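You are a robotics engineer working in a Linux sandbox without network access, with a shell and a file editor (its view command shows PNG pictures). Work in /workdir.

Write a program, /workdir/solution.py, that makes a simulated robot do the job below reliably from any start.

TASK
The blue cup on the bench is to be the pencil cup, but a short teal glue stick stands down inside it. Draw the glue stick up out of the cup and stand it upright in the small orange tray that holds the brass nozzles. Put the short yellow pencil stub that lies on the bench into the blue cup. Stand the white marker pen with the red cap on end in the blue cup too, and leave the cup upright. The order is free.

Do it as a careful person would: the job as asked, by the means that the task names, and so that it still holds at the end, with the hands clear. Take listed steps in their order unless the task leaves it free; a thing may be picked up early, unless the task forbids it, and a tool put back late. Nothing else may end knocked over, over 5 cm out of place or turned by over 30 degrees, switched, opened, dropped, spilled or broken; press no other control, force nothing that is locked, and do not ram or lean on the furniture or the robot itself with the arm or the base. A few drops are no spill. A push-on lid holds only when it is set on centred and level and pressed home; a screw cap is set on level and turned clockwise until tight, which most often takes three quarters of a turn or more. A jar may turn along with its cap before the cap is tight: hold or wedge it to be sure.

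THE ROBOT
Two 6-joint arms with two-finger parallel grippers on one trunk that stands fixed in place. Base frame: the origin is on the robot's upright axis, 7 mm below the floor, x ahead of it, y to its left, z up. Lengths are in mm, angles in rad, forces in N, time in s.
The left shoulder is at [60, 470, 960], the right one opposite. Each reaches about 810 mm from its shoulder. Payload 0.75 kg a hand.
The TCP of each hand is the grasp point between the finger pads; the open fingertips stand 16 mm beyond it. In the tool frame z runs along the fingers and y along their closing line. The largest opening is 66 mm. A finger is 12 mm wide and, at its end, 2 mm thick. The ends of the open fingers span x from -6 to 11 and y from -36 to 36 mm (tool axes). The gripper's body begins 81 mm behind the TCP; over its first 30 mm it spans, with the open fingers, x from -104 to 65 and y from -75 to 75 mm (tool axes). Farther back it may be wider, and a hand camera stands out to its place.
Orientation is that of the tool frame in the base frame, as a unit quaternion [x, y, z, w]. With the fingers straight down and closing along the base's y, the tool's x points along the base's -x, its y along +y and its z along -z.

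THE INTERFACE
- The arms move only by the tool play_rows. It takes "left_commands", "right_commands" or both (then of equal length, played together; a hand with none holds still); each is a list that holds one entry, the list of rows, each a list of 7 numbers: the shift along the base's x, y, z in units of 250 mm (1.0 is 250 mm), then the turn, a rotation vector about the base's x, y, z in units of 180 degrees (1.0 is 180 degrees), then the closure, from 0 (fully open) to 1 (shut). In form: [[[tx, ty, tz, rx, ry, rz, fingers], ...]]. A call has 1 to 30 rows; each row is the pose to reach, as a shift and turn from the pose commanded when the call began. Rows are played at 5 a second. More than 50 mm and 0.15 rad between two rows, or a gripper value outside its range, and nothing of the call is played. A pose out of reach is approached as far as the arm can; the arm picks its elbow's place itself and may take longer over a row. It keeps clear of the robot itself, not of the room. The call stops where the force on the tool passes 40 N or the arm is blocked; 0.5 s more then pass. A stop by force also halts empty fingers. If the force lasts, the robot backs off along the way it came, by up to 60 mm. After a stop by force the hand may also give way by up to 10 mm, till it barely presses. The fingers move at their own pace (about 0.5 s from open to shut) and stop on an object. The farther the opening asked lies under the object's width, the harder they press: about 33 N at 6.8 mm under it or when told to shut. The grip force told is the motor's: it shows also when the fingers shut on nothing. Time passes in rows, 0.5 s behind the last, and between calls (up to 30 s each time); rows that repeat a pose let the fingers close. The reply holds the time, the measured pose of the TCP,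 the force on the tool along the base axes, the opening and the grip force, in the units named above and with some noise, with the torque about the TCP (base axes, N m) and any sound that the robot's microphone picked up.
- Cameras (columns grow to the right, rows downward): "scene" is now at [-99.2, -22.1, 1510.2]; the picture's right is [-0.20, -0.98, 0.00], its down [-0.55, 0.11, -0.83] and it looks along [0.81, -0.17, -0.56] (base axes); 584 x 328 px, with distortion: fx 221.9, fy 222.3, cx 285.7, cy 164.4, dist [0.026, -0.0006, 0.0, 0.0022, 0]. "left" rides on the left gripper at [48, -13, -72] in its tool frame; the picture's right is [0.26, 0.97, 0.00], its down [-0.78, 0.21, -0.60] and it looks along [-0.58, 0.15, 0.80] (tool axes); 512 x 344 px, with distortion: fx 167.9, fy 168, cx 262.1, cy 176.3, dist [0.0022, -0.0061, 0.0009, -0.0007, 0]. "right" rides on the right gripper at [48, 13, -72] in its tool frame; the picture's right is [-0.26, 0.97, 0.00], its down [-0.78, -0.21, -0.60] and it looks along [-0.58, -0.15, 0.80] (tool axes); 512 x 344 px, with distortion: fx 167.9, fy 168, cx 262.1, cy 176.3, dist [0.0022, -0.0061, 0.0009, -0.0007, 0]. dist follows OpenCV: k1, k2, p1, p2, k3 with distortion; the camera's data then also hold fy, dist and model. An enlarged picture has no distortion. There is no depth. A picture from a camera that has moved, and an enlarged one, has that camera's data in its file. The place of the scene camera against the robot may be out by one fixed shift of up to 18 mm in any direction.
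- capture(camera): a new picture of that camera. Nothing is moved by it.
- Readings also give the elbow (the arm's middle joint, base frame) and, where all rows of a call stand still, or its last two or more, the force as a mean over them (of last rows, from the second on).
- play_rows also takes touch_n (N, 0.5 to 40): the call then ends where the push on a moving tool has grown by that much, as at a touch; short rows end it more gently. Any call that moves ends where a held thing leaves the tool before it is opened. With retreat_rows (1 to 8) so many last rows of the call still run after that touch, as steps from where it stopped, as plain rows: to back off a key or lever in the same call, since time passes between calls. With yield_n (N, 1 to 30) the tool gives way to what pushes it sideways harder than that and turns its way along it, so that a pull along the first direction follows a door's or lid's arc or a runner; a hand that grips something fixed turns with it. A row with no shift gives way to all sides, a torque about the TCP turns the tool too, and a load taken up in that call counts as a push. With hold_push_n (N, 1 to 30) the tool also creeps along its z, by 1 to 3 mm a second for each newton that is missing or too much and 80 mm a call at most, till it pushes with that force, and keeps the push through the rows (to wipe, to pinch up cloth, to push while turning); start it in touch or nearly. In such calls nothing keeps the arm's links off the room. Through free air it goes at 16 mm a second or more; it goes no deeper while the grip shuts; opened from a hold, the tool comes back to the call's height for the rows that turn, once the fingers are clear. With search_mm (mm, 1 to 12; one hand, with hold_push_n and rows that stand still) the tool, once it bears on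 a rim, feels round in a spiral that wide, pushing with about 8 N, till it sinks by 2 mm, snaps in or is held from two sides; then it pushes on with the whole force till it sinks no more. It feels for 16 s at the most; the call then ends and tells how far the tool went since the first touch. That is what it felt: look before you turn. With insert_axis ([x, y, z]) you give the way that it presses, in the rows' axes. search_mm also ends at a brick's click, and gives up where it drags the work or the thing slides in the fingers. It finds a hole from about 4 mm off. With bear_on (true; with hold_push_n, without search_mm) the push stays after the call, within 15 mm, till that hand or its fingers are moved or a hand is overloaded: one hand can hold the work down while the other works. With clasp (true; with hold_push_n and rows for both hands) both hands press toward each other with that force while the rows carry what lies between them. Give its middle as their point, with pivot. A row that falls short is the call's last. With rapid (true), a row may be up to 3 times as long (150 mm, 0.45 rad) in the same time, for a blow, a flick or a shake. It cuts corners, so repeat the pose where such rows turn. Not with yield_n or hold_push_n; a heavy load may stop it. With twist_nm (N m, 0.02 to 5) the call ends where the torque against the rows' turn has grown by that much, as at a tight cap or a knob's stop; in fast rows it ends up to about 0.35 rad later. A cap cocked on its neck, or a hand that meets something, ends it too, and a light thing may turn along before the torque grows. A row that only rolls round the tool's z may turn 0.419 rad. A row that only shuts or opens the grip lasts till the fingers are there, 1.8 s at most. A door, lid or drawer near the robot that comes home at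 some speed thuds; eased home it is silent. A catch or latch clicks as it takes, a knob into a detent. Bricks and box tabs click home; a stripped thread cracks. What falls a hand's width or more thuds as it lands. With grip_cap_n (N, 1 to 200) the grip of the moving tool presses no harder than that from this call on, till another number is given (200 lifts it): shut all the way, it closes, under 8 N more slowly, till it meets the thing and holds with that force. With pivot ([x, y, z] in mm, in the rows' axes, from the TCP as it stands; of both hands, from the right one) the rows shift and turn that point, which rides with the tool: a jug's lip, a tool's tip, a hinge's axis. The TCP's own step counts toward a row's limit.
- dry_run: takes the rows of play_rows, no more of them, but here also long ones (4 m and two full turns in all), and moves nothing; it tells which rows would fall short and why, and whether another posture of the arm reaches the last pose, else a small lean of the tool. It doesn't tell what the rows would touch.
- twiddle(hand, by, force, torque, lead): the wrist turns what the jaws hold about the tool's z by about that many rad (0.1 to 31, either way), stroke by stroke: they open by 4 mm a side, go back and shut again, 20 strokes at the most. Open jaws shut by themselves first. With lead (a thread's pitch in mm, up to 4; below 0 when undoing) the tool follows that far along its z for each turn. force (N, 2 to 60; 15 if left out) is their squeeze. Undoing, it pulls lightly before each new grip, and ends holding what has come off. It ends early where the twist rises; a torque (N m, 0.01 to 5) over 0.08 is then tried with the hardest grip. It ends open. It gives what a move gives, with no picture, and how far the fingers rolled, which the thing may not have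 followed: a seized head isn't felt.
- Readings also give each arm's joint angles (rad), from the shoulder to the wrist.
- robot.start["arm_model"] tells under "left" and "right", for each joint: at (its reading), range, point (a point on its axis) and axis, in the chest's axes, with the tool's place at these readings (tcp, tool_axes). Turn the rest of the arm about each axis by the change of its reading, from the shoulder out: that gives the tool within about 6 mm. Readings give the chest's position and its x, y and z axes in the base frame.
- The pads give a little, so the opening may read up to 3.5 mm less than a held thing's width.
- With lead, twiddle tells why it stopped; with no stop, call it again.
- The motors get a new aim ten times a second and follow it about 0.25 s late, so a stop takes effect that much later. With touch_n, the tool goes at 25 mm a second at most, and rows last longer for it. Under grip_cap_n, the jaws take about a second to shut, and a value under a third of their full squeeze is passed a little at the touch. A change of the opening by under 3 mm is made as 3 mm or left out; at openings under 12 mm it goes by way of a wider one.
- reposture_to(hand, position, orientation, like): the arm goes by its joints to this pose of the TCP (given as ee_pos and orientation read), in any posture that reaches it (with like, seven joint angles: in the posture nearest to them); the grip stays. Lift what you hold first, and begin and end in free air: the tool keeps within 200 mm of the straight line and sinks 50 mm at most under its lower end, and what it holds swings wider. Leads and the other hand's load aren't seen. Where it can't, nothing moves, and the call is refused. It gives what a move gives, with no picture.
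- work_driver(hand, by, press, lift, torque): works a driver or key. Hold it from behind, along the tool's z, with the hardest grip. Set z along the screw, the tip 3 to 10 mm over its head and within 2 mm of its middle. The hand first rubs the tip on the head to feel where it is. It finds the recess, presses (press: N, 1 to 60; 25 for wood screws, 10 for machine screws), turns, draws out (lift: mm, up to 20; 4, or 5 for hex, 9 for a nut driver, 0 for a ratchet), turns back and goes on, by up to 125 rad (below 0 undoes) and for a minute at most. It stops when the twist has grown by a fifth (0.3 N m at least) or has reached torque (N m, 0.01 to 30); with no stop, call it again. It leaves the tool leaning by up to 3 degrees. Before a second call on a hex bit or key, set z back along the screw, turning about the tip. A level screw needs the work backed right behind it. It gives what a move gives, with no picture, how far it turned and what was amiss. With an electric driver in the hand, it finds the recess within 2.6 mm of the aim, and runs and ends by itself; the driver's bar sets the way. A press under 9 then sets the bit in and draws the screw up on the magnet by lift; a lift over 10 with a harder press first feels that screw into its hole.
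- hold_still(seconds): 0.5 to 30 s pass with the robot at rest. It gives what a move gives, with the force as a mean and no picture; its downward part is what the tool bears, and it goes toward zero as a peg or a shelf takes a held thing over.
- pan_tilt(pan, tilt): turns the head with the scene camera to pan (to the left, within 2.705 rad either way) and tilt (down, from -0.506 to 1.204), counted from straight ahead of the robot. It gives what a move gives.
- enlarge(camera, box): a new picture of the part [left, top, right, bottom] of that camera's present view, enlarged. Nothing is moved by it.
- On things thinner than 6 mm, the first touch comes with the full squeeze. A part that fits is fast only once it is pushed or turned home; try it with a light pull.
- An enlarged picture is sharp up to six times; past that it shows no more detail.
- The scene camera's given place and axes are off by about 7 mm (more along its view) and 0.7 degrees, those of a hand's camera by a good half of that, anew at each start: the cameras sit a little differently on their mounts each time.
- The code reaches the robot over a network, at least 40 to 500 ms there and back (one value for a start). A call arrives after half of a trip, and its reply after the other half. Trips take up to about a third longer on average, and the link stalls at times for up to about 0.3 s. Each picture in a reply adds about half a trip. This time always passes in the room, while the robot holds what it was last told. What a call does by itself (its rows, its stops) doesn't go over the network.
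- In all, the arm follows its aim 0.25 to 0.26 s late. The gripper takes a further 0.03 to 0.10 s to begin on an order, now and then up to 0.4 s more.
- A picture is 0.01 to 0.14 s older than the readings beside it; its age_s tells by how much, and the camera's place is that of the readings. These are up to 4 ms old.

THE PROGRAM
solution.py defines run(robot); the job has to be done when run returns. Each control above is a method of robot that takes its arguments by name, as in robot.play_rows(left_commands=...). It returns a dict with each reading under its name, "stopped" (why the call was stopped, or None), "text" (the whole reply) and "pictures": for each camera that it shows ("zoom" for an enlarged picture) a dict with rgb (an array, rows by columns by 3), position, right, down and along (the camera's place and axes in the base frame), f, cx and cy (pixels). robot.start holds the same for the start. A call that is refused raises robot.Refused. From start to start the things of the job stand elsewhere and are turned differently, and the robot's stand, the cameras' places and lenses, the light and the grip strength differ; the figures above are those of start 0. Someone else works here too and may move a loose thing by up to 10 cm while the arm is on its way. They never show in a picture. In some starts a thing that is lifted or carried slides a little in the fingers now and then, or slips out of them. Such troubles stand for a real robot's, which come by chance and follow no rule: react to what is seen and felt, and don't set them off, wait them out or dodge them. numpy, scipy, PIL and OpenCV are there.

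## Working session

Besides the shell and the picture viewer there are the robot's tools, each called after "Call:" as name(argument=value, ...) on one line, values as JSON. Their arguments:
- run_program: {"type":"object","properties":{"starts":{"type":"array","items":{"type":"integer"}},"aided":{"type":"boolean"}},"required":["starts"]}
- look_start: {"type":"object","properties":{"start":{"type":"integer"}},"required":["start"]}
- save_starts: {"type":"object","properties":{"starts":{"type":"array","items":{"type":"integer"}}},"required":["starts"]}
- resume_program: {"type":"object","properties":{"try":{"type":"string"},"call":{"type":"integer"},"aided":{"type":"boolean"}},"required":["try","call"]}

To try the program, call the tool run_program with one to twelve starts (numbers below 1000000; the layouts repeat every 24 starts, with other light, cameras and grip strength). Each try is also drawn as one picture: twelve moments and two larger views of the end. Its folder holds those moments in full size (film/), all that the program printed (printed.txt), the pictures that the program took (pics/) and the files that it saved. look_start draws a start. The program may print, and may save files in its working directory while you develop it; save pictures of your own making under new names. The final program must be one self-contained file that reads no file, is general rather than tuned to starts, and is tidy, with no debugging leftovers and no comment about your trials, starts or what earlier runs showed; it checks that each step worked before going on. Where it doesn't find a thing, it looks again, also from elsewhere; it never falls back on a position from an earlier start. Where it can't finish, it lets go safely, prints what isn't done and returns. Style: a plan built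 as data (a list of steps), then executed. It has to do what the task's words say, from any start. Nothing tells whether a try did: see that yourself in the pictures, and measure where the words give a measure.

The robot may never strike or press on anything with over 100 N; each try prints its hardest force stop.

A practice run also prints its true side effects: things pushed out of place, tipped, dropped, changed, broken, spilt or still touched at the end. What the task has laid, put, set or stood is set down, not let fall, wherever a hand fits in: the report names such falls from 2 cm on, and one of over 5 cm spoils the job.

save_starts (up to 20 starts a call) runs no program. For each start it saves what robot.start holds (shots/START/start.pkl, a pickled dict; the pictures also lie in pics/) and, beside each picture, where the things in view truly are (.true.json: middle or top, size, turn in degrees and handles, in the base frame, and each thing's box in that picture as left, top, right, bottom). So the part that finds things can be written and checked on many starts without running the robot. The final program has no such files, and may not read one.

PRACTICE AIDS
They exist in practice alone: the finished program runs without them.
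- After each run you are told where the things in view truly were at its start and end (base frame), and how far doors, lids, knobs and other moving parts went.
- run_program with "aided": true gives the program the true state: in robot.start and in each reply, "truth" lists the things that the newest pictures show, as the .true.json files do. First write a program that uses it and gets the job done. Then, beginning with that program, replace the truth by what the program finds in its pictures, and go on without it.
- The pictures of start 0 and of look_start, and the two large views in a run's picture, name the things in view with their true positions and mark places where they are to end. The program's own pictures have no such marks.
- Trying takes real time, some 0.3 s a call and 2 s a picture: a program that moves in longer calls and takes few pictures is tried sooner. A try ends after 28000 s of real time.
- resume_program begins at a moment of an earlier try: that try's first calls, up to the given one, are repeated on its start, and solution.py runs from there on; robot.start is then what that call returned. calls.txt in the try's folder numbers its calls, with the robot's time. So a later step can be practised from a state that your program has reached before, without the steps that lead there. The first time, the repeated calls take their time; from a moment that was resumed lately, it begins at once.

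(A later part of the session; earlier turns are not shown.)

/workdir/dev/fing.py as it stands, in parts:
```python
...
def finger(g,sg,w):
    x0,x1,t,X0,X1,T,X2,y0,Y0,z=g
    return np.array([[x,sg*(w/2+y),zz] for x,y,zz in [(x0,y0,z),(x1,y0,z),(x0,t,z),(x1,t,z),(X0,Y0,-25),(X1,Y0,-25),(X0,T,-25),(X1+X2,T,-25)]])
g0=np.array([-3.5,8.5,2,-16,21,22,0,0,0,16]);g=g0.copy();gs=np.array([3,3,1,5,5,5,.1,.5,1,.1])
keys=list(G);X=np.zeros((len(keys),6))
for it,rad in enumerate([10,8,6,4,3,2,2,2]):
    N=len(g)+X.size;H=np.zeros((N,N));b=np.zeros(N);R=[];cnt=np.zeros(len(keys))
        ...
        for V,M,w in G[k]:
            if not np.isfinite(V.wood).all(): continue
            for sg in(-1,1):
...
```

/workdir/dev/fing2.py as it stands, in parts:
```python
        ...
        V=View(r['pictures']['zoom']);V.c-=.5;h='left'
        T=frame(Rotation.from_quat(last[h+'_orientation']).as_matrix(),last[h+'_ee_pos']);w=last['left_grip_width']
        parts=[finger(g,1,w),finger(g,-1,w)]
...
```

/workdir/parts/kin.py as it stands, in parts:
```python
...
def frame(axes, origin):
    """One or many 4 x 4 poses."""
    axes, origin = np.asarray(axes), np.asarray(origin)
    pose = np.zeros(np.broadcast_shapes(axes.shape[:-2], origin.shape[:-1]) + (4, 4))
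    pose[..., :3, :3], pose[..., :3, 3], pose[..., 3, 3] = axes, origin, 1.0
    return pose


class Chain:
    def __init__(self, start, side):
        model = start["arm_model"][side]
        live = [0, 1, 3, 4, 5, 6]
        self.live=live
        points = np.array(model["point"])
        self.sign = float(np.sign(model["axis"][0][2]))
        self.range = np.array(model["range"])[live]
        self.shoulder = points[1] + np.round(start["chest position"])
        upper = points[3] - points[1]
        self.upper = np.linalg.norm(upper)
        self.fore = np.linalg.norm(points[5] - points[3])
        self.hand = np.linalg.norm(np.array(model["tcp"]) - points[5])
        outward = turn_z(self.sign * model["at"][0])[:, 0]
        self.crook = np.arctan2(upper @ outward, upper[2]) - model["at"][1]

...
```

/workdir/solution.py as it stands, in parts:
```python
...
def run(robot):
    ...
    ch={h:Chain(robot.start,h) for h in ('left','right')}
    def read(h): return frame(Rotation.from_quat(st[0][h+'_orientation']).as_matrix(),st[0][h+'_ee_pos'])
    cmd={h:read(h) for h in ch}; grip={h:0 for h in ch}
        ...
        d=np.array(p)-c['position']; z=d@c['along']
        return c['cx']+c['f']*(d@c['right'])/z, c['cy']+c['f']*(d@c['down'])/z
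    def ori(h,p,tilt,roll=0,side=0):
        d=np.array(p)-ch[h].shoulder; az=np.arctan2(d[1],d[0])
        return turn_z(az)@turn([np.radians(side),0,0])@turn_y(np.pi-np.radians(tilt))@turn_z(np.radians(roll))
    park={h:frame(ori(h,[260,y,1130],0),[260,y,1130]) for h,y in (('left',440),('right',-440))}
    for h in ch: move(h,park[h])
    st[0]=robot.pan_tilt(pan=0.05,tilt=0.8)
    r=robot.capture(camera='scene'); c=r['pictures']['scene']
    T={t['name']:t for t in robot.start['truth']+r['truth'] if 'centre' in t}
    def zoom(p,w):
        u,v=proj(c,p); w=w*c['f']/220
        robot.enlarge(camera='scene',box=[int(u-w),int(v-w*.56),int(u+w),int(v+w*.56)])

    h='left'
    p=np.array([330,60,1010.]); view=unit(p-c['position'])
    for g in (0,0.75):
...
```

View /tmp/a.png

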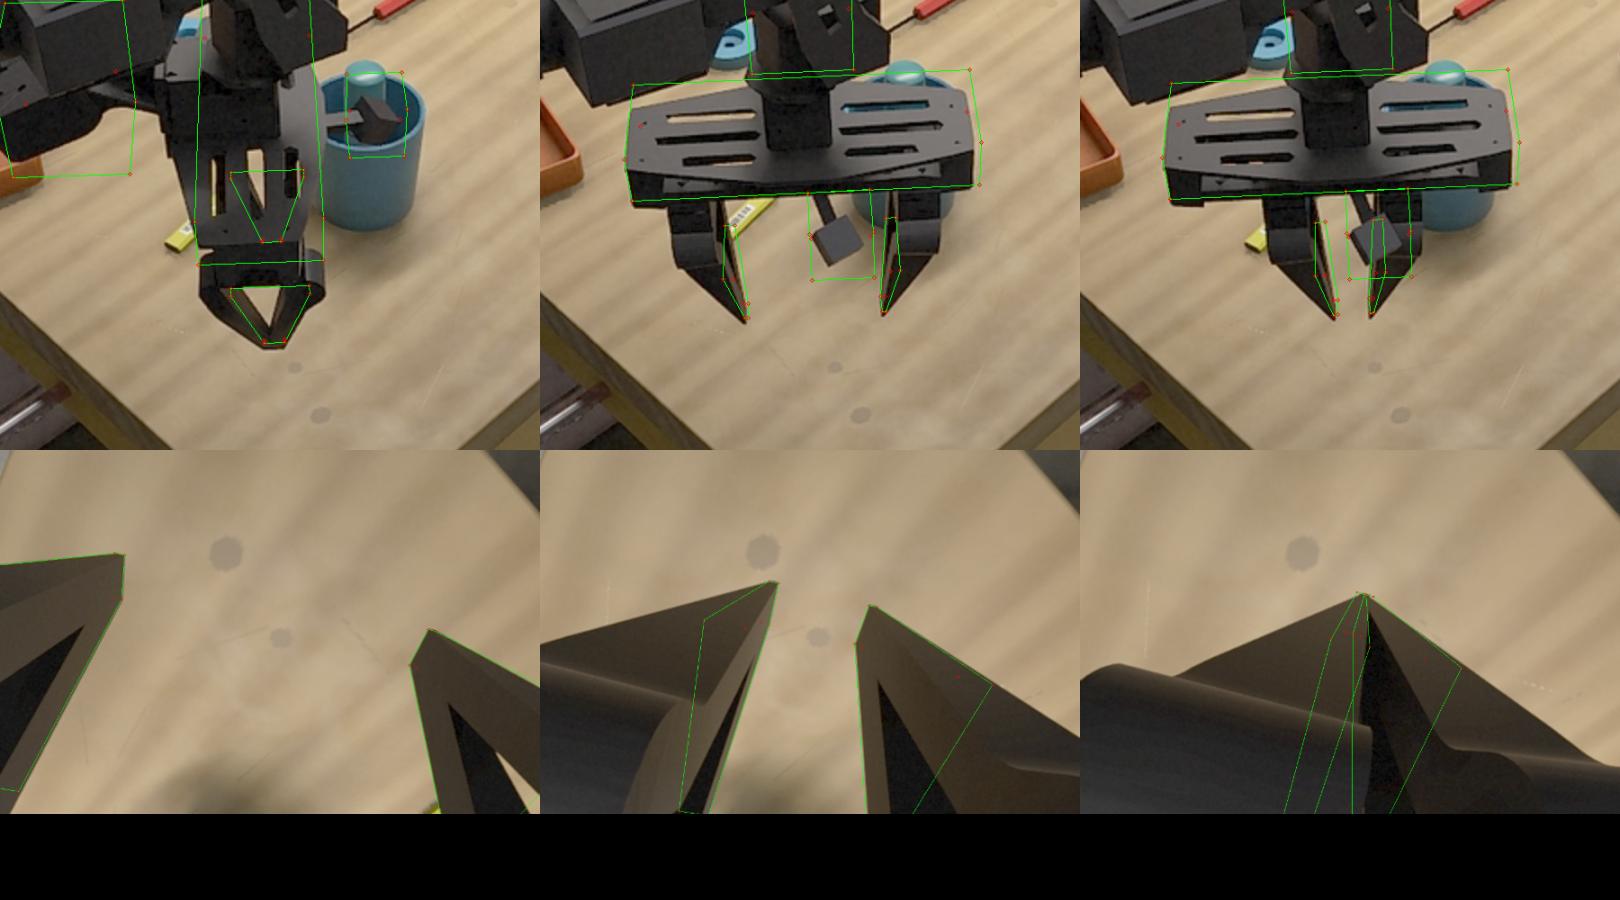

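```bash
cd /workdir; sed -i 's/^g0=np.array(\[-3.5,8.5,2,-16,21,22,0,0,0,16\])/g0=np.array([-1.5,8.4,1.75,-15,27,28,0,0,4,16])/; s/            if not np.isfinite(V.wood).all(): continue/            if not np.isfinite(V.wood).all() or (it<4 and V.f[0]<200): continue/; s/\[10,8,6,4,3,2,2,2\]/[14,10,6,4,8,6,4,3,2,2,2]/; s/(X1,Y0,-25)/(X1-6,Y0,-25)/' dev/fing.py; python3 dev/fing.py 2>&1 | grep -v -i -e warn -e "ret" | head -10
```

```text
[ -0.96   9.01  -0.21 -13.1   23.48   2.75  -0.3    0.56  17.67  15.98] 0.2952123582363164
(0, 'left') [ 1.17 -0.92  1.88 -0.1  -0.57 -0.11] 662.0
(0, 'right') [ 2.69  0.82  7.27 -0.04  0.    0.62] 208.0
(3, 'left') [-0.48  2.95  3.22 -0.03 -0.12 -0.25] 227.0
(3, 'right') [-2.19 -0.34 -7.68  0.16 -0.09  0.69] 223.0
(12, 'left') [ 0.15  5.35  3.87  0.01 -0.19 -0.07] 175.0
(12, 'right') [ 1.87 -1.63 -8.77  0.26  0.2   0.13] 157.0
(23, 'left') [-1.56 -3.37  3.11  0.31 -0.15 -0.66] 288.0
(23, 'right') [ 0.62 -2.16  0.38  0.2  -0.03  0.37] 245.0
[ 0.4  -0.37 -0.07  0.03 -0.02  0.05] [1.95 2.23 4.07 0.1  0.13 0.23] 31
```

```bash
cd /workdir; sed -i 's/^g0=np.array(\[-1.5,8.4,1.75,-15,27,28,0,0,4,16\])/g0=np.array([-1.5,8.4,1.75,-14,23,18,-4,0,3,16])/; s/gs=np.array(\[3,3,1,5,5,5,.1/gs=np.array([3,3,1,5,5,5,5/; s/(X1-6,Y0,-25)/(X1,Y0,-25)/' dev/fing.py; python3 dev/fing.py 2>&1 | grep -v -i -e warn -e "ret" | head -10
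```

```text
[ -1.15   8.97   0.61 -15.17  22.9   17.61  -5.25  -0.22   3.62  15.99] 0.22795127332209636
(0, 'left') [ 0.91 -0.87  2.11 -0.09 -0.43  0.31] 740.0
(0, 'right') [ 3.21  0.74  7.84 -0.17 -0.32  0.51] 268.0
(3, 'left') [-0.74  2.92  3.34 -0.07  0.11 -0.43] 268.0
(3, 'right') [-2.09 -0.36 -7.44  0.16 -0.11  0.47] 238.0
(12, 'left') [-0.26  5.12  4.51 -0.14 -0.02 -0.07] 254.0
(12, 'right') [ 2.13 -2.05 -8.47  0.17 -0.03  0.65] 202.0
(23, 'left') [-1.67 -3.34  3.16  0.27 -0.12 -0.48] 289.0
(23, 'right') [ 0.73 -2.27  0.7   0.16 -0.04  0.25] 271.0
[ 0.49 -0.18  0.59  0.02 -0.02  0.09] [1.93 2.14 4.2  0.09 0.1  0.25] 40
```

```bash
cd /workdir
mv parts/kin.py dev/kin.py
cat > parts/a_geometry.py <<'E'
"""Move the glue stick from the blue cup to the orange tray, then put the pencil stub and the marker into the cup.

One Kalman filter holds the places of the things together with the errors of the cameras and arms. Each picture
updates it by fitting the known outlines of the things and of the fingertips. Lengths are in mm, angles in rad.
"""
from dataclasses import dataclass
from itertools import product
from typing import Callable

import cv2
import numpy as np
from scipy.spatial.transform import Rotation

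SIDES = ("left", "right")
UP = np.array([0.0, 0.0, 1.0])


class Trouble(Exception):
    """A step did not go as it should."""


# ---------------------------------------------------------------------------------------------------- geometry

def norm(v):
    return np.linalg.norm(v, axis=-1)


def unit(v):
    return v / norm(v)[..., None]


def turn(rotvec):
    return Rotation.from_rotvec(rotvec).as_matrix()


def turn_y(angle):
    return turn(np.multiply.outer(angle, [0.0, 1.0, 0.0]))


def turn_z(angle):
    return turn(np.multiply.outer(angle, UP))


def rotvec_of(axes):
    return Rotation.from_matrix(axes).as_rotvec()


def swing(a, b):
    """The shortest turn that takes the unit vector a to the unit vector b."""
    axis = np.cross(a, b)
    return turn(axis * np.arctan2(norm(axis), a @ b) / max(norm(axis), 1e-9))


def frame(axes=np.eye(3), origin=(0.0, 0.0, 0.0)):
    """One or many 4 x 4 poses."""
    axes, origin = np.asarray(axes), np.asarray(origin)
    pose = np.zeros(np.broadcast_shapes(axes.shape[:-2], origin.shape[:-1]) + (4, 4))
    pose[..., :3, :3], pose[..., :3, 3], pose[..., 3, 3] = axes, origin, 1.0
    return pose


def shift(by):
    return frame(origin=by)


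def twist(six):
    return frame(turn(six[3:]), six[:3])


def inv(pose):
    return np.linalg.inv(pose)


def apply(pose, points):
    """Points (n x 3) carried by one or many poses."""
    return points @ np.swapaxes(pose[..., :3, :3], -1, -2) + pose[..., None, :3, 3]


def between(start, end, shares):
    """Poses on the straight way from one pose to another."""
    rotvec = rotvec_of(end[:3, :3] @ start[:3, :3].T)
    return frame(turn(np.outer(shares, rotvec)) @ start[:3, :3],
                 start[:3, 3] + np.outer(shares, end[:3, 3] - start[:3, 3]))


def tilt_of(pose):
    """The angle between a pose's z axis and straight up."""
    return np.arccos(np.clip(pose[2, 2], -1, 1))


class Chain:
    """Kinematics of one arm. Its joints: waist, shoulder, elbow, forearm roll, wrist pitch, wrist roll."""

    def __init__(self, start, side):
        model = start["arm_model"][side]
        points = np.array(model["point"])
        upper = points[3] - points[1]
        self.sign = np.sign(model["axis"][0][2])
        self.range = np.array(model["range"])[[0, 1, 3, 4, 5, 6]]
        self.shoulder = points[1] + start["chest position"]
        self.upper, self.fore, self.hand = norm(upper), norm(points[5] - points[3]), norm(model["tcp"] - points[5])
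        self.crook = np.arctan2(upper @ turn_z(self.sign * model["at"][0])[:, 0], upper[2]) - model["at"][1]

    def elbow(self, q):
        return self.shoulder + self.upper * (turn_z(self.sign * q[..., 0]) @ turn_y(q[..., 1] + self.crook))[..., 2]

    def forward(self, q):
        fore = turn_z(self.sign * q[..., 0]) @ turn_y(q[..., 1] + q[..., 2])
        tool = fore @ turn_z(self.sign * q[..., 3]) @ turn_y(q[..., 4]) @ turn_z(self.sign * q[..., 5])
        return frame(tool, self.elbow(q) + self.fore * fore[..., 2] + self.hand * tool[..., 2])

    def inverse(self, pose):
        """Joint angles with the elbow up. A pose out of reach gives a straight elbow."""
        wrist = pose[..., :3, 3] - self.hand * pose[..., :3, 2] - self.shoulder
        span = norm(wrist)
        bearing = np.arctan2(wrist[..., 1], wrist[..., 0])
        bend = np.arccos(np.clip((span ** 2 - self.upper ** 2 - self.fore ** 2) / (2 * self.upper * self.fore), -1, 1))
        lean = (np.arccos(wrist[..., 2] / span)
                - np.arctan2(self.fore * np.sin(bend), self.upper + self.fore * np.cos(bend)))
        rest = np.swapaxes(turn_z(bearing) @ turn_y(lean + bend), -1, -2) @ pose[..., :3, :3]
        return np.stack([self.sign * bearing, lean - self.crook, bend + self.crook,
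                         self.sign * np.arctan2(rest[..., 1, 2], rest[..., 0, 2]),
                         np.arccos(np.clip(rest[..., 2, 2], -1, 1)),
                         self.sign * np.arctan2(rest[..., 2, 1], -rest[..., 2, 0])], axis=-1)
E
cat > parts/b_things.py <<'E'


# ------------------------------------------------------------------------------------------------------ shapes

def lathe(profile, sides=36):
    """Corners of a round body from its (radius, height) pairs."""
    angles = np.arange(sides) * 2 * np.pi / sides
    return np.array([[r * np.cos(a), r * np.sin(a), z] for r, z in profile for a in angles])


def slab(half_x, half_y, corner, levels, steps=5):
    """Corners of a box with rounded upright edges from its (inset, height) pairs."""
    return np.array([[sx * (half_x - corner + (corner - inset) * np.cos(a)),
                      sy * (half_y - corner + (corner - inset) * np.sin(a)), z]
                     for (inset, z), sx, sy, a in product(levels, (-1, 1), (-1, 1), np.linspace(0, np.pi / 2, steps))])


def block(xs, ys, zs):
    """Corners and the middles of the edges and faces of a box."""
    return np.array(list(product(*(np.linspace(*span, 3) for span in (xs, ys, zs)))))


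def outside(*gaps):
    """Signed distance to a box, from the signed gaps along its axes."""
    gaps = np.stack(gaps, axis=-1)
    return norm(np.maximum(gaps, 0)) + np.minimum(gaps.max(axis=-1), 0)


@dataclass(eq=False)
class Thing:
    """A thing in its own frame: the origin is in the middle of its foot and z runs along its length."""
    name: str
    hull: np.ndarray
    bands: tuple    # (height up to which it holds, colour), from the foot on

    def __post_init__(self):
        self.half_x, self.half_y, self.length = self.hull.max(axis=0)

    def colours(self, heights):
        tops, names = zip(*self.bands)
        return np.array([COLOURS.index(name) for name in names])[np.searchsorted(tops[:-1], heights)]


class Rod(Thing):
    def distance(self, p):
        return outside(norm(p[..., :2]) - self.half_y, np.abs(p[..., 2] - self.length / 2) - self.length / 2)


class Cup(Thing):
    floor = 9.0

    def inner_radius(self, height):
        return 30.5 + 5.0 * np.clip(height / self.length, 0, 1)

    def room(self, p):
        """How far points lie inside the wall, seen from above."""
        return self.inner_radius(p[..., 2]) - norm(p[..., :2])

    def distance(self, p):
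        return outside(np.abs(self.room(p) + 1.4) - 1.4, p[..., 2] - self.length)


class Tray(Thing):
    floor = 3.0

    def room(self, p):
        """How far points lie inside the wall, seen from above."""
        return -outside(np.abs(p[..., 0]) - 45.5, np.abs(p[..., 1]) - 35.5)

    def distance(self, p):
        return outside(np.abs(self.room(p) + 2.2) - 2.2, p[..., 2] - self.length)


COLOURS = ("blue", "orange", "yellow", "red", "white", "black", "brass")
CUP = Cup("cup", lathe([(33.2, 0), (38.2, 74.2), (37.6, 75)], 48), ((75, "blue"),))
TRAY = Tray("tray", slab(50, 39.8, 6, [(3, 0), (2, 1), (0, 24.5), (0.5, 25)]), ((25, "orange"),))
GLUE = Rod("glue stick", lathe([(11.5, 0), (12.3, 1), (12.3, 90), (11.3, 93.5), (9, 96), (5, 97)]),
           ((12, "blue"), (52, "white"), (97, "blue")))
PENCIL = Rod("pencil stub", slab(3.3, 6.5, 1.5, [(0, 0), (0, 62)], 2), ((62, "yellow"),))
MARKER = Rod("marker pen", lathe([(7.4, 0), (8.3, 1), (9, 130.5), (6.5, 135)], 24),
             ((8, "red"), (86, "white"), (135, "red")))

FULL_OPENING = 66.0
TIP = np.array([3.9, 0.0, 16.0])    # the middle between the fingertips, in the tool frame


def finger_wedge(sign, opening):
    """Corners of the last 41 mm of a finger, in the tool frame."""
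    sections = [(5.05, -0.2, 16), (5.05, 0.6, 16), (19.0, 3.6, -25), (13.75, 17.6, -25)]
    return np.array([[TIP[0] + way * half, sign * (opening / 2 + y), z] for half, y, z in sections for way in (-1, 1)])


def hand_parts(side, opening):
    """Points on the convex parts of a hand, in the tool frame."""
    camera_side = -1 if side == "left" else 1
    parts = [block((-27, 33), (-75, 75), (-81, -108)), block((-35, 35), (-35, 35), (-108, -230)),
             block((-110, -30), (-24, 24), (-98, -160)),
             block((40, 65), (camera_side, 27 * camera_side), (-68, -95))]
    for sign in (-1, 1):
        wedge = finger_wedge(sign, opening)
        parts.append(np.concatenate([wedge[:4] + share * (wedge[4:] - wedge[:4]) for share in np.linspace(0, 1.4, 10)]))
        parts.append(block((-23, 31), (sign * (opening / 2 + 4), sign * (opening / 2 + 26)), (-38, -81)))
    return parts
E
cat > parts/c_vision.py <<'E'


# ---------------------------------------------------------------------------------------------------- pictures

def sample(image, pixels):
    """An image's values at an n x m grid of pixel places."""
    pixels = pixels.astype(np.float32)
    return cv2.remap(image, pixels[..., 0], pixels[..., 1], cv2.INTER_LINEAR, borderMode=cv2.BORDER_REPLICATE)


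def ramp(value, zero, one):
    return np.clip((value - zero) / (one - zero), 0, 1)


@dataclass
class Outline:
    """Points along the silhouette of a body."""
    points: np.ndarray     # in the body's frame
    pixels: np.ndarray
    normals: np.ndarray    # outward, in the picture
    scales: np.ndarray     # pixels a millimetre
    colours: np.ndarray    # what lies inside, as indices of COLOURS

    def __len__(self):
        return len(self.points)

    def only(self, keep):
        return Outline(self.points[keep], self.pixels[keep], self.normals[keep], self.scales[keep], self.colours[keep])


class Lens:
    """The pinhole model of a picture."""

    def __init__(self, picture):
        self.focal = np.array([picture["f"], picture.get("fy", picture["f"])])
        self.centre = np.array([picture["cx"], picture["cy"]]) - 0.5
        self.size = np.array(picture["rgb"].shape[1::-1])
        axes = np.array([picture["right"], picture["down"], picture["along"]]).T
        self.told_pose = frame(Rotation.from_matrix(axes).as_matrix(), picture["position"])

    def project(self, points):
        return points[..., :2] / np.maximum(points[..., 2:], 1.0) * self.focal + self.centre

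    def ray(self, pixel):
        return np.append((pixel - self.centre) / self.focal, 1.0)

    def contains(self, pixels):
        return ((pixels > 4) & (pixels < self.size - 5)).all(axis=-1)

    def cover(self, bodies, margin):
        """A mask of the convex bodies, given by their points in the camera's frame."""
        mask = np.zeros(self.size[::-1], np.uint8)
        for points in bodies:
            points = points[points[:, 2] > 12]
            if len(points) > 2:
                corners = cv2.convexHull(np.clip(self.project(points), -2e4, 2e4).astype(np.int32))
                cv2.fillConvexPoly(mask, corners, 1)
                cv2.polylines(mask, [corners], True, 1, int(2 * margin) + 1)
        return mask

    def outline(self, pose, thing, count=60):
        """The silhouette of a convex thing whose pose in the camera's frame is given."""
        pixels = self.project(apply(pose, thing.hull))
        first = cv2.convexHull(pixels.astype(np.float32), returnPoints=False)[:, 0]
        second = np.roll(first, -1)
        sides = pixels[second] - pixels[first]
        ends = np.cumsum(norm(sides))
        marks = (np.arange(count) + 0.5) * ends[-1] / count
        side = np.searchsorted(ends, marks)
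        back = ((ends[side] - marks) / norm(sides[side]))[:, None]
        points = thing.hull[first[side]] * back + thing.hull[second[side]] * (1 - back)
        seen = apply(pose, points)
        line = Outline(points, self.project(seen), unit(sides[side, ::-1] * [1, -1]),
                       self.focal[0] / np.maximum(seen[:, 2], 1.0), thing.colours(points[:, 2]))
        return line.only(self.contains(line.pixels) & (seen[:, 2] > 25))


class View(Lens):
    """A picture without distortion. Its colours are judged against the bench's wood, which takes the light out."""

    def __init__(self, camera, picture):
        super().__init__(picture)
        self.camera = camera
        self.rgb = np.ascontiguousarray(picture["rgb"], np.uint8)
        if picture.get("dist") is not None:
            matrix = np.array([[self.focal[0], 0, self.centre[0]], [0, self.focal[1], self.centre[1]], [0, 0, 1]])
            self.rgb = cv2.undistort(self.rgb, matrix, np.array(picture["dist"], float))
        self.robot = self.contrast = self.likeness = None

    def develop(self, robot, things):
        """Work out the colour maps, given masks of where the robot and the known things are."""
        image = cv2.GaussianBlur(self.rgb.astype(np.float32), (0, 0), 0.9)
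        hue, saturation, value = cv2.split(cv2.cvtColor(image, cv2.COLOR_RGB2HSV))
        wooden = (hue > 15) & (hue < 65) & (saturation > 0.2) & (saturation < 0.7) & (value > 45) & (value < 250)
        wooden &= (robot | things) == 0
        if wooden.sum() < 300:
            wooden = value >= np.median(value)
        wood = np.median(image[wooden & (value >= np.median(value[wooden]))], axis=0)
        relative = np.log((image + 5) / (wood + 5))
        light = relative[..., 1]
        warm, cool = relative[..., 0] - light, relative[..., 2] - light
        maps = dict(blue=ramp(warm, -0.28, -0.48) * ramp(cool, 0.05, 0.2),
                    orange=ramp(warm, 0.2, 0.36) * ramp(cool, 0.55, 0.35),
                    yellow=ramp(cool + warm, -0.12, -0.36) * ramp(warm, 0.12, 0.02),
                    red=ramp(warm, 0.25, 0.5) * ramp(cool, -0.25, 0.0),
                    white=ramp(cool - warm, 0.14, 0.34) * ramp(warm, -0.75, -0.55) * ramp(light, -1.3, -0.8),
                    black=ramp(light, -0.5, -1.0),
                    brass=ramp(warm, 0.36, 0.22))
        self.robot = robot
        self.likeness = [maps[name].astype(np.float32) for name in COLOURS]
        self.contrast = (image - 0.75 * (image @ unit(wood))[..., None] * unit(wood)) * (200 / norm(wood))

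    def map(self, colour):
        return self.likeness[COLOURS.index(colour)]

    def open_at(self, pixels):
        return self.contains(pixels) & (sample(self.robot, pixels[:, None])[:, 0] == 0)

    def like(self, line, pixels):
        """How well an n x m grid of pixels has the colours of an outline's n points."""
        values = np.zeros(pixels.shape[:2], np.float32)
        for colour in np.unique(line.colours):
            rows = line.colours == colour
            values[rows] = sample(self.likeness[colour], pixels[rows])
        return values

    def best_slide(self, line, reach):
        """The slide within reach that best puts an outline round its colours, and its score up to 1."""
        depth = np.maximum(2.5 * line.scales, 1.2)[:, None]
        steps = int(min(reach / np.median(depth) * 1.5, 14))
        slides = np.array(list(product(range(-steps, steps + 1), repeat=2))) * reach / max(steps, 1)
        inner, outer = (self.like(line, (line.pixels + way * depth * line.normals)[:, None] + slides) for way in (-1, 1))
        scores = (inner - outer).mean(axis=0)
        best = np.argmax(scores - 0.08 * (norm(slides) / max(reach, 1)) ** 2)
        return slides[best], scores[best]

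    def edges(self, line, reach):
        """Where an outline's colours end along its normals: the pixels, and which of them were found."""
        offsets = np.arange(-np.ceil(reach) - 3, np.ceil(reach) + 3.25, 0.5)
        grid = line.pixels[:, None] + offsets[:, None] * line.normals[:, None]
        contrast, like = sample(self.contrast, grid), self.like(line, grid)
        offsets = offsets[6:-6]
        step = norm(contrast[:, 8:-4] - contrast[:, 4:-8])
        ending = np.maximum(like[:, :-12], like[:, 3:-9]) - like[:, 12:]
        score = (step * ramp(ending, 0.1, 0.7) * np.exp(-0.5 * (offsets / reach) ** 2))[:, 1:-1]
        score *= (step[:, 1:-1] >= step[:, :-2]) & (step[:, 1:-1] > step[:, 2:])
        rows, peak = np.arange(len(line)), score.argmax(axis=1) + 1
        before, top, after = (step[rows, peak + k] for k in (-1, 0, 1))
        offset = offsets[peak] + np.clip(0.25 * (before - after) / np.minimum(before - 2 * top + after, -1e-6), -1, 1)
        return line.pixels + offset[:, None] * line.normals, score.max(axis=1) > 2.0
E
cat > parts/d_world.py <<'E'


# --------------------------------------------------------------------------------------------- what is believed

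SCENE_ERROR = (12, 12, 14, 0.01, 0.01, 0.008)
MOUNT_ERROR = (2.3, 2.3, 5, 0.004, 0.004, 0.004)
JOINT_ERROR = (0.02, 0.01, 0.012, 0.05, 0.04, 0.045)
ROOT_ERROR = (5, 4, 4)
FLEX_ERROR = np.array([1.8, 1.8, 1.8, 0.006, 0.006, 0.006])    # the part that changes with the posture
RESTING = np.array([15, 15, 0.2, 0.003, 0.003, 0.2])
CREEP = np.array([0.5, 0.5, 0, 0, 0, 0.006])
GRIPPED = np.array([3, 0.8, 3, 0.025, 0.08, 0.025])
SLIDING = np.array([3, 0.3, 3, 0.012, 0.06, 0.012])


class Belief:
    """A Gaussian over named blocks of small corrections."""

    def __init__(self):
        self.slots, self.mean, self.cov = {}, np.zeros(0), np.zeros((0, 0))

    def reset(self, name, spread):
        if name not in self.slots:
            self.slots[name] = len(self.mean) + np.arange(len(spread))
            self.mean, self.cov = np.pad(self.mean, (0, len(spread))), np.pad(self.cov, (0, len(spread)))
        self.loosen(name, spread, keep=0.0)

    def loosen(self, name, spread, keep=1.0):
        slot = self.slots[name]
        self.mean[slot] *= keep
        self.cov[slot] *= keep
        self.cov[:, slot] *= keep
        self.cov[slot, slot] += np.square(spread)

    def of(self, name, mean=None):
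        return (self.mean if mean is None else mean)[self.slots[name]]


@dataclass
class Berth:
    """Where a thing is: pose = parent @ shift(anchor) @ correction @ rest."""
    parent: str    # "bench", or the side of the hand that holds it
    anchor: np.ndarray
    rest: np.ndarray


@dataclass
class Fit:
    mean: np.ndarray
    cov: np.ndarray
    strain: float    # how unlikely the change is, as a squared Mahalanobis distance
    shown: dict      # for each thing, the share of its outline that should show
    matched: dict    # ... and the share of that which was found

    def confirms(self, thing):
        return self.shown.get(thing, 0) > 0.15 and self.matched[thing] > 0.45

    def refutes(self, thing):
        return self.shown.get(thing, 0) > 0.25 and self.matched[thing] < 0.3

    def merit(self):
        return sum(self.shown[thing] * self.matched[thing] for thing in self.shown) - self.strain / 100


class World:
    """The believed places of the bench, the things, the hands and the cameras."""

    def __init__(self, start):
        self.chains = {side: Chain(start, side) for side in SIDES}
        self.joints, self.openings, self.berths = {}, {}, {}
        self.read(start)
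        self.joints_at_look = dict(self.joints)
        self.mounts = {side: inv(self.chains[side].forward(self.joints[side])) @ Lens(start["pictures"][side]).told_pose
                       for side in SIDES}
        self.level = 0.0
        self.belief = Belief()
        self.belief.reset("scene", SCENE_ERROR)
        self.belief.reset("bench", [30])
        for side in SIDES:
            for name, spread in dict(mount=MOUNT_ERROR, joints=JOINT_ERROR, root=ROOT_ERROR, flex=FLEX_ERROR).items():
                self.belief.reset((side, name), spread)

    def read(self, reply):
        for side in SIDES:
            pose = frame(Rotation.from_quat(reply[side + "_orientation"]).as_matrix(), reply[side + "_ee_pos"])
            self.joints[side] = self.chains[side].inverse(pose)
            self.openings[side] = reply[side + "_grip_width"]

    def bench(self, mean=None):
        return self.level + self.belief.of("bench", mean)[0]

    def tool(self, side, joints=None, mean=None):
        """Where the tool truly is when the joints read so."""
        root, offsets, flex = (self.belief.of((side, name), mean) for name in ("root", "joints", "flex"))
        joints = self.joints[side] if joints is None else joints
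        return shift(root) @ self.chains[side].forward(joints + offsets) @ twist(flex)

    def joints_for(self, side, pose):
        """What the joints have to read for the tool to be truly there."""
        root, offsets, flex = (self.belief.of((side, name)) for name in ("root", "joints", "flex"))
        return self.chains[side].inverse(shift(-root) @ pose @ inv(twist(flex))) - offsets

    def eye(self, camera, lens, mean=None):
        if camera == "scene":
            return lens.told_pose @ twist(self.belief.of("scene", mean))
        return self.tool(camera, mean=mean) @ self.mounts[camera] @ twist(self.belief.of((camera, "mount"), mean))

    def parent_pose(self, parent, mean=None):
        return shift(self.bench(mean) * UP) if parent == "bench" else self.tool(parent, mean=mean)

    def put(self, thing, pose, spread=RESTING, parent="bench", pivot=0.0):
        """Believe a thing to be at a pose, and its turn to be unsure about the point at the height pivot."""
        local = inv(self.parent_pose(parent)) @ pose
        anchor = local[:3, 3] + pivot * local[:3, 2]
        self.berths[thing] = Berth(parent, anchor, shift(-anchor) @ local)
        self.belief.reset(thing.name, spread)

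    def forget(self, thing):
        self.berths.pop(thing, None)

    def pose(self, thing, mean=None):
        berth = self.berths[thing]
        correction = twist(self.belief.of(thing.name, mean))
        return self.parent_pose(berth.parent, mean) @ shift(berth.anchor) @ correction @ berth.rest

    def held_by(self, side):
        return next((thing for thing, berth in self.berths.items() if berth.parent == side), None)

    def distance(self, points, but=()):
        """How far points are from the nearest known thing."""
        flat = points.reshape(-1, 3)
        gaps = [thing.distance(apply(inv(self.pose(thing)), flat)) for thing in self.berths if thing not in but]
        return np.min(gaps + [np.full(len(flat), 1e3)], axis=0).reshape(points.shape[:-1])

    def robot_parts(self, side):
        """The convex parts of a hand and its forearm, in the base frame."""
        tool, chain = self.tool(side), self.chains[side]
        cube = block(*[(-33, 33)] * 3)
        forearm = np.concatenate([cube + chain.elbow(self.joints[side]), cube + tool[:3, 3] - chain.hand * tool[:3, 2]])
        return [forearm] + [apply(tool, part) for part in hand_parts(side, self.openings[side])]

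    def view(self, camera, picture):
        """Make a picture ready for use, and allow for what may have changed since the last one."""
        view = View(camera, picture)
        if camera in SIDES:
            self.joints[camera] = self.chains[camera].inverse(view.told_pose @ inv(self.mounts[camera]))
        for side in SIDES:
            moved = norm(self.joints[side] - self.joints_at_look[side])
            if moved > 0.008:
                keep = 0.96 * np.exp(-moved)
                self.belief.loosen((side, "flex"), FLEX_ERROR * np.sqrt(1 - keep ** 2), keep)
                self.joints_at_look[side] = self.joints[side]
                for thing, berth in self.berths.items():
                    self.belief.loosen(thing.name, SLIDING if berth.parent == side else CREEP)
        to_camera = inv(self.eye(camera, view))
        parts = [part for side in SIDES for part in self.robot_parts(side)[-4 * (side == camera):]]
        margin = view.focal[0] * (0.007 if camera == "scene" else 0.025)
        view.develop(view.cover([apply(to_camera, part) for part in parts], margin),
                     view.cover([apply(to_camera @ self.pose(thing), thing.hull) for thing in self.berths], margin))
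        return view

    def in_sight(self, view, points, but=(), mean=None):
        """Which points (base frame) the picture shows, past the robot and the things."""
        eye = self.eye(view.camera, view, mean)
        local = apply(inv(eye), points)
        rays = points[:, None] + unit(eye[:3, 3] - points)[:, None] * np.arange(4, 170, 3.0)[:, None]
        ahead = norm(rays - points[:, None]) < norm(local)[:, None]
        blocked = ((self.distance(rays, but) < 1.5) & ahead).any(axis=1)
        return view.open_at(view.project(local)) & (local[:, 2] > 25) & ~blocked

    def fit(self, view, things):
        """The belief that best explains the outlines of these things in a picture. Nothing is changed by it."""
        tracks = [ThingTrack(self, view, thing) for thing in things]
        if view.camera in SIDES and self.held_by(view.camera) is None:
            tracks += [FingerTrack(self, view, sign) for sign in (-1, 1)]
        tracks = [track for track in tracks if track.begin()]
        prior, mean = inv(self.belief.cov), self.belief.mean.copy()
        information = prior
        for looseness in (5.0, 3.5, 2.2, 1.5, 1.0, 1.0):
            information, pull = prior.copy(), prior @ (self.belief.mean - mean)
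            for track in tracks:
                slopes, misses, weights = track.measure(mean, looseness)
                information[np.ix_(track.slot, track.slot)] += slopes.T @ (slopes * weights[:, None])
                pull[track.slot] += slopes.T @ (misses * weights)
            mean = mean + np.linalg.solve(information, pull)
        change, cov = mean - self.belief.mean, inv(information)
        return Fit(mean, (cov + cov.T) / 2, change @ prior @ change,
                   {track.thing: track.shown for track in tracks}, {track.thing: track.matched for track in tracks})

    def accept(self, fit):
        self.belief.mean, self.belief.cov = fit.mean, fit.cov

    def observe(self, view):
        """Learn from a picture. Things that aren't where they should be are left out of it."""
        things = list(self.berths)
        first = fit = self.fit(view, things)
        things = [thing for thing in things if thing in fit.shown]
        while things and (fit.strain > 45 or any(fit.matched[thing] < 0.4 for thing in things)):
            trials = [(self.fit(view, [other for other in things if other is not thing]), thing) for thing in things]
            fit, odd = max(trials, key=lambda trial: trial[0].merit())
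            things.remove(odd)
        self.accept(fit)
        for thing in first.shown:
            if thing not in fit.shown:
                fit.shown[thing], fit.matched[thing] = first.shown[thing], 0.0
        return fit


class Track:
    """One outline that is being fitted in one picture."""
    COUNT = 60

    def __init__(self, world, view, thing, blocks):
        self.world, self.view, self.thing = world, view, thing
        self.slot = np.unique(np.concatenate([world.belief.slots[name] for name in blocks]))
        self.rates, self.slide = None, np.zeros(2)
        self.shown = self.matched = 0.0

    def pose(self, mean):
        """The thing's pose in the camera's frame."""
        raise NotImplementedError

    def outline(self, mean):
        """The part of its outline that should show."""
        raise NotImplementedError

    def believable(self, line, hits):
        return self.view.open_at(hits)

    def slopes(self, line, mean):
        """How the outline's points move along their normals with each unknown."""
        points = apply(self.pose(mean), line.points)
        moves = (self.view.project(points + 1e-4 * apply(self.rates, line.points)) - self.view.project(points)) * 1e4
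        return (moves * line.normals).sum(axis=-1).T

    def begin(self):
        """Find roughly where the outline lies; False if too little of it is in view."""
        mean, cov = self.world.belief.mean, self.world.belief.cov[np.ix_(self.slot, self.slot)]
        line = self.outline(mean)
        if len(line) < 6 or np.median(line.scales) * self.thing.half_y < 2.5:
            return False
        self.rates = (np.array([self.pose(mean + nudge) for nudge in 1e-5 * np.eye(len(mean))[self.slot]])
                      - self.pose(mean)) * 1e5
        slopes = self.slopes(line, mean)
        spread = np.sqrt(np.einsum("ij,jk,ik->i", slopes, cov, slopes).max())
        self.slide = self.view.best_slide(line, 3 * spread)[0]
        return True

    def measure(self, mean, looseness):
        """Slopes, misses and weights of the edges that are found near the outline."""
        line = self.outline(mean)
        self.shown, self.matched = len(line) / self.COUNT, 0.0
        if not len(line):
            return np.zeros((0, len(self.slot))), np.zeros(0), np.zeros(0)
        noise = 0.45 + 0.35 * line.scales
        expected, line.pixels = line.pixels, line.pixels + self.slide
        hits, found = self.view.edges(line, 1 + 2.2 * looseness * np.median(noise))
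        found &= self.believable(line, hits)
        oddness = ((hits - line.pixels) * line.normals).sum(axis=1) / (noise * looseness)
        self.slide = np.zeros(2)
        self.matched = np.mean(found & (np.abs(oddness) < 2))
        weights = 0.2 * found / noise ** 2 / (1 + oddness ** 2)
        return self.slopes(line, mean), ((hits - expected) * line.normals).sum(axis=1), weights


class ThingTrack(Track):
    def __init__(self, world, view, thing):
        blocks = [thing.name]
        for owner in (view.camera, world.berths[thing].parent):
            blocks += [(owner, name) for name in ("mount", "joints", "root", "flex")] if owner in SIDES else [owner]
        super().__init__(world, view, thing, blocks)

    def pose(self, mean):
        return inv(self.world.eye(self.view.camera, self.view, mean)) @ self.world.pose(self.thing, mean)

    def outline(self, mean):
        line = self.view.outline(self.pose(mean), self.thing, self.COUNT)
        if not len(line):
            return line
        points = apply(self.world.pose(self.thing, mean), line.points)
        return line.only(self.world.in_sight(self.view, points, [self.thing], mean))


class FingerTrack(Track):
    """A fingertip in its own hand's picture: it tells how the camera sits on its mount."""
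    COUNT = 120

    def __init__(self, world, view, sign):
        finger = Thing("finger", finger_wedge(sign, world.openings[view.camera]), ((16, "black"),))
        finger.half_y = 10.0
        super().__init__(world, view, finger, [(view.camera, "mount")])

    def pose(self, mean):
        side = self.view.camera
        return inv(self.world.mounts[side] @ twist(self.world.belief.of((side, "mount"), mean)))

    def outline(self, mean):
        line = self.view.outline(self.pose(mean), self.thing, self.COUNT)
        return line.only(line.points[:, 2] > -12)

    def believable(self, line, hits):
        return self.view.like(line, (hits + 4 * line.normals)[:, None])[:, 0] < 0.1
E
cat > parts/e_arm.py <<'E'


# -------------------------------------------------------------------------------------------------------- arms

class Dropped(Trouble):
    """The held thing has left the fingers."""


class Arm:
    """Drives one arm. The commands lead the soft joints by their sag and their friction."""
    FRICTION = np.array([2.6, 10.5, 5.3, 2.2, 2.8, 4.0]) / 1000
    SOFTNESS = np.array([1, 1, 0.52, 0.55, 0.55, 1.75]) / 1000
    CLOSE_ENOUGH = np.array([1.0, 1.2, 2.0, 4.0, 4.0, 8.0]) / 1000

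    def __init__(self, robot, world, side):
        self.robot, self.world, self.side, self.chain = robot, world, side, world.chains[side]
        self.command = self.chain.forward(self.joints - self.sag(self.joints))
        self.closure = 1 - min(self.opening / FULL_OPENING, 1)
        self.heading = np.zeros(6)    # the way each joint last went
        self.trim = np.zeros(6)       # what the model of sag and friction has lately missed

    @property
    def joints(self):
        return self.world.joints[self.side]

    @property
    def opening(self):
        return self.world.openings[self.side]

    @property
    def tool(self):
        return self.world.tool(self.side)

    @property
    def load(self):
        return self.world.held_by(self.side)

    def sag(self, joints):
        q = joints + 1e-4 * np.eye(7, 6)
        tool = self.chain.forward(q)
        energy = (15.5 * np.cos(q[:, 1] + self.chain.crook) + 8.4 * np.cos(q[:, 1] + q[:, 2])
                  + 13.0 * tool[:, 2, 2] - 2.1 * tool[:, 2, 0])
        return (energy[6] - energy[:6]) * 1e4 * self.SOFTNESS

    def lead(self, joints):
        sag = self.sag(joints)
        return self.trim - sag + 0.92 * self.heading * (self.FRICTION + 0.36 * np.abs(sag))

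    def play(self, poses):
        """Send commanded poses as rows. False if the robot stopped on the way."""
        queue = []
        for start, end in zip([self.command, *poses], poses):
            step = max(norm(end[:3, 3] - start[:3, 3]) / 48, norm(rotvec_of(end[:3, :3] @ start[:3, :3].T)) / 0.145)
            queue += list(between(start, end, np.linspace(0, 1, int(step) + 2)[1:]))
        while queue:
            batch, queue = queue[:20], queue[20:]
            rows = [np.r_[(pose[:3, 3] - self.command[:3, 3]) / 250,
                          rotvec_of(pose[:3, :3] @ self.command[:3, :3].T) / np.pi, self.closure].tolist()
                    for pose in batch]
            reply = self.robot.play_rows(**{self.side + "_commands": [rows]})
            self.world.read(reply)
            self.command = batch[-1]
            if reply["stopped"]:
                self.resume_after(reply["stopped"])
                return False
        return True

    def resume_after(self, reason):
        """After a stop, work out where the commanded pose has been left."""
        at_measured = "measured" in reason
        self.command = self.chain.forward(self.joints + (0 if at_measured else self.lead(self.joints)))

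    def check_load(self):
        thing = self.load
        if thing is not None and self.opening < thing.half_x:
            self.world.forget(thing)
            raise Dropped(f"the {thing.name} slipped out of the fingers")

    def follow(self, path, learn=True):
        """Take the joints along a path of readings. The friction alone can stop a call, so it is taken up again."""
        for _ in range(4):
            commands, last = [], self.joints
            for joints in path:
                moving = np.abs(joints - last) > self.CLOSE_ENOUGH
                self.heading = np.where(moving, np.sign(joints - last), self.heading)
                if not commands:
                    commands.append(last + self.lead(last))
                last = np.where(moving, joints, last)
                commands.append(last + self.lead(last))
            arrived = self.play(self.chain.forward(np.array(commands + commands[-1:])))
            self.check_load()
            if arrived:
                if learn:
                    self.trim += 0.7 * np.clip(last - self.joints, -0.03, 0.03)
                return
            path = path[min(np.argmin(norm(path - self.joints)) + 1, len(path) - 1):]
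        raise Trouble(f"the {self.side} arm is held up")

    def line(self, *poses, pace=12.0, learn=True):
        """Move the tool straight through true poses, by about pace a row."""
        way = []
        for start, end in zip([self.tool, *poses], poses):
            length = norm(end[:3, 3] - start[:3, 3]) + 150 * norm(rotvec_of(end[:3, :3] @ start[:3, :3].T))
            way += list(between(start, end, np.linspace(0, 1, int(length / pace) + 2)[1:]))
        path = self.world.joints_for(self.side, np.array(way))
        path = np.unwrap(np.vstack([self.joints, path]), axis=0)[1:]
        self.follow(np.clip(path, *self.chain.range.T), learn)

    def settle(self, pose, within=1.2):
        """Go to a true pose and correct until the tool is there."""
        for _ in range(6):
            self.line(pose)
            if norm(self.tool[:3, 3] - pose[:3, 3]) < within:
                return
        if norm(self.tool[:3, 3] - pose[:3, 3]) > 5:
            raise Trouble(f"the {self.side} hand doesn't get to its place")

    def grip(self, opening):
        self.closure = float(np.clip(1 - opening / FULL_OPENING, 0, 1))
        self.play([self.command] * 3)

    def body(self, opening=None):
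        """Points on the hand, in the tool frame."""
        return np.concatenate(hand_parts(self.side, self.opening if opening is None else opening))

    def travel(self, goal):
        """Go to joint readings on an arc that keeps the hand and its load clear of the things and the bench."""
        world, load, points = self.world, self.load, self.body()
        if load is not None:
            points = np.concatenate([points, apply(inv(self.tool) @ world.pose(load), load.hull[::3])])
        lifts = np.arange(0, 0.62, 0.03)
        path = np.linspace(self.joints, goal, 25)
        tools = world.tool(self.side, (path[:, None] - np.outer(lifts, np.eye(6)[1])).reshape(-1, 6))
        swept = apply(tools, points).reshape(len(path), len(lifts), -1, 3)
        room = np.minimum(world.distance(swept, [load]), swept[..., 2] - world.bench() - 20).min(axis=-1)
        gone = np.r_[0, np.cumsum(norm(np.diff(swept[:, 0], axis=0)).max(axis=-1))]
        wanted = np.minimum(30, np.minimum(room[0, 0] + 0.3 * gone, room[-1, 0] + 0.3 * (gone[-1] - gone)) - 0.1)
        lift = lifts[np.argmax(room >= np.minimum(wanted, room.max(axis=1))[:, None], axis=1)]
        path[:, 1] -= np.minimum(np.maximum.accumulate(lift), np.maximum.accumulate(lift[::-1])[::-1])
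        poses = self.chain.forward(path)
        turns = norm(rotvec_of(poses[1:, :3, :3] @ np.swapaxes(poses[:-1, :3, :3], 1, 2)))
        rows = np.r_[0, np.cumsum(np.maximum(norm(np.diff(poses[:, :3, 3], axis=0)) / 22, turns / 0.11) + 1e-6)]
        speed = np.minimum(1, 0.35 * (1 + np.arange(int(rows[-1]) + 3)))
        marks = np.cumsum(np.minimum(speed, speed[::-1]))
        self.follow(np.array([np.interp(marks * rows[-1] / marks[-1], rows, joint) for joint in path.T]).T)

    def travel_to(self, pose):
        self.travel(self.world.joints_for(self.side, pose))

    def park(self, bearing=0.1):
        """Fold the arm in front of its shoulder, out of the head's view of the work."""
        goal = np.array([bearing, -0.49, 1.8, 0.0, 1.75, 0.0])
        if np.abs(goal - self.joints).max() > 0.08:
            self.travel(goal)
E
```

```text
(no output)
```

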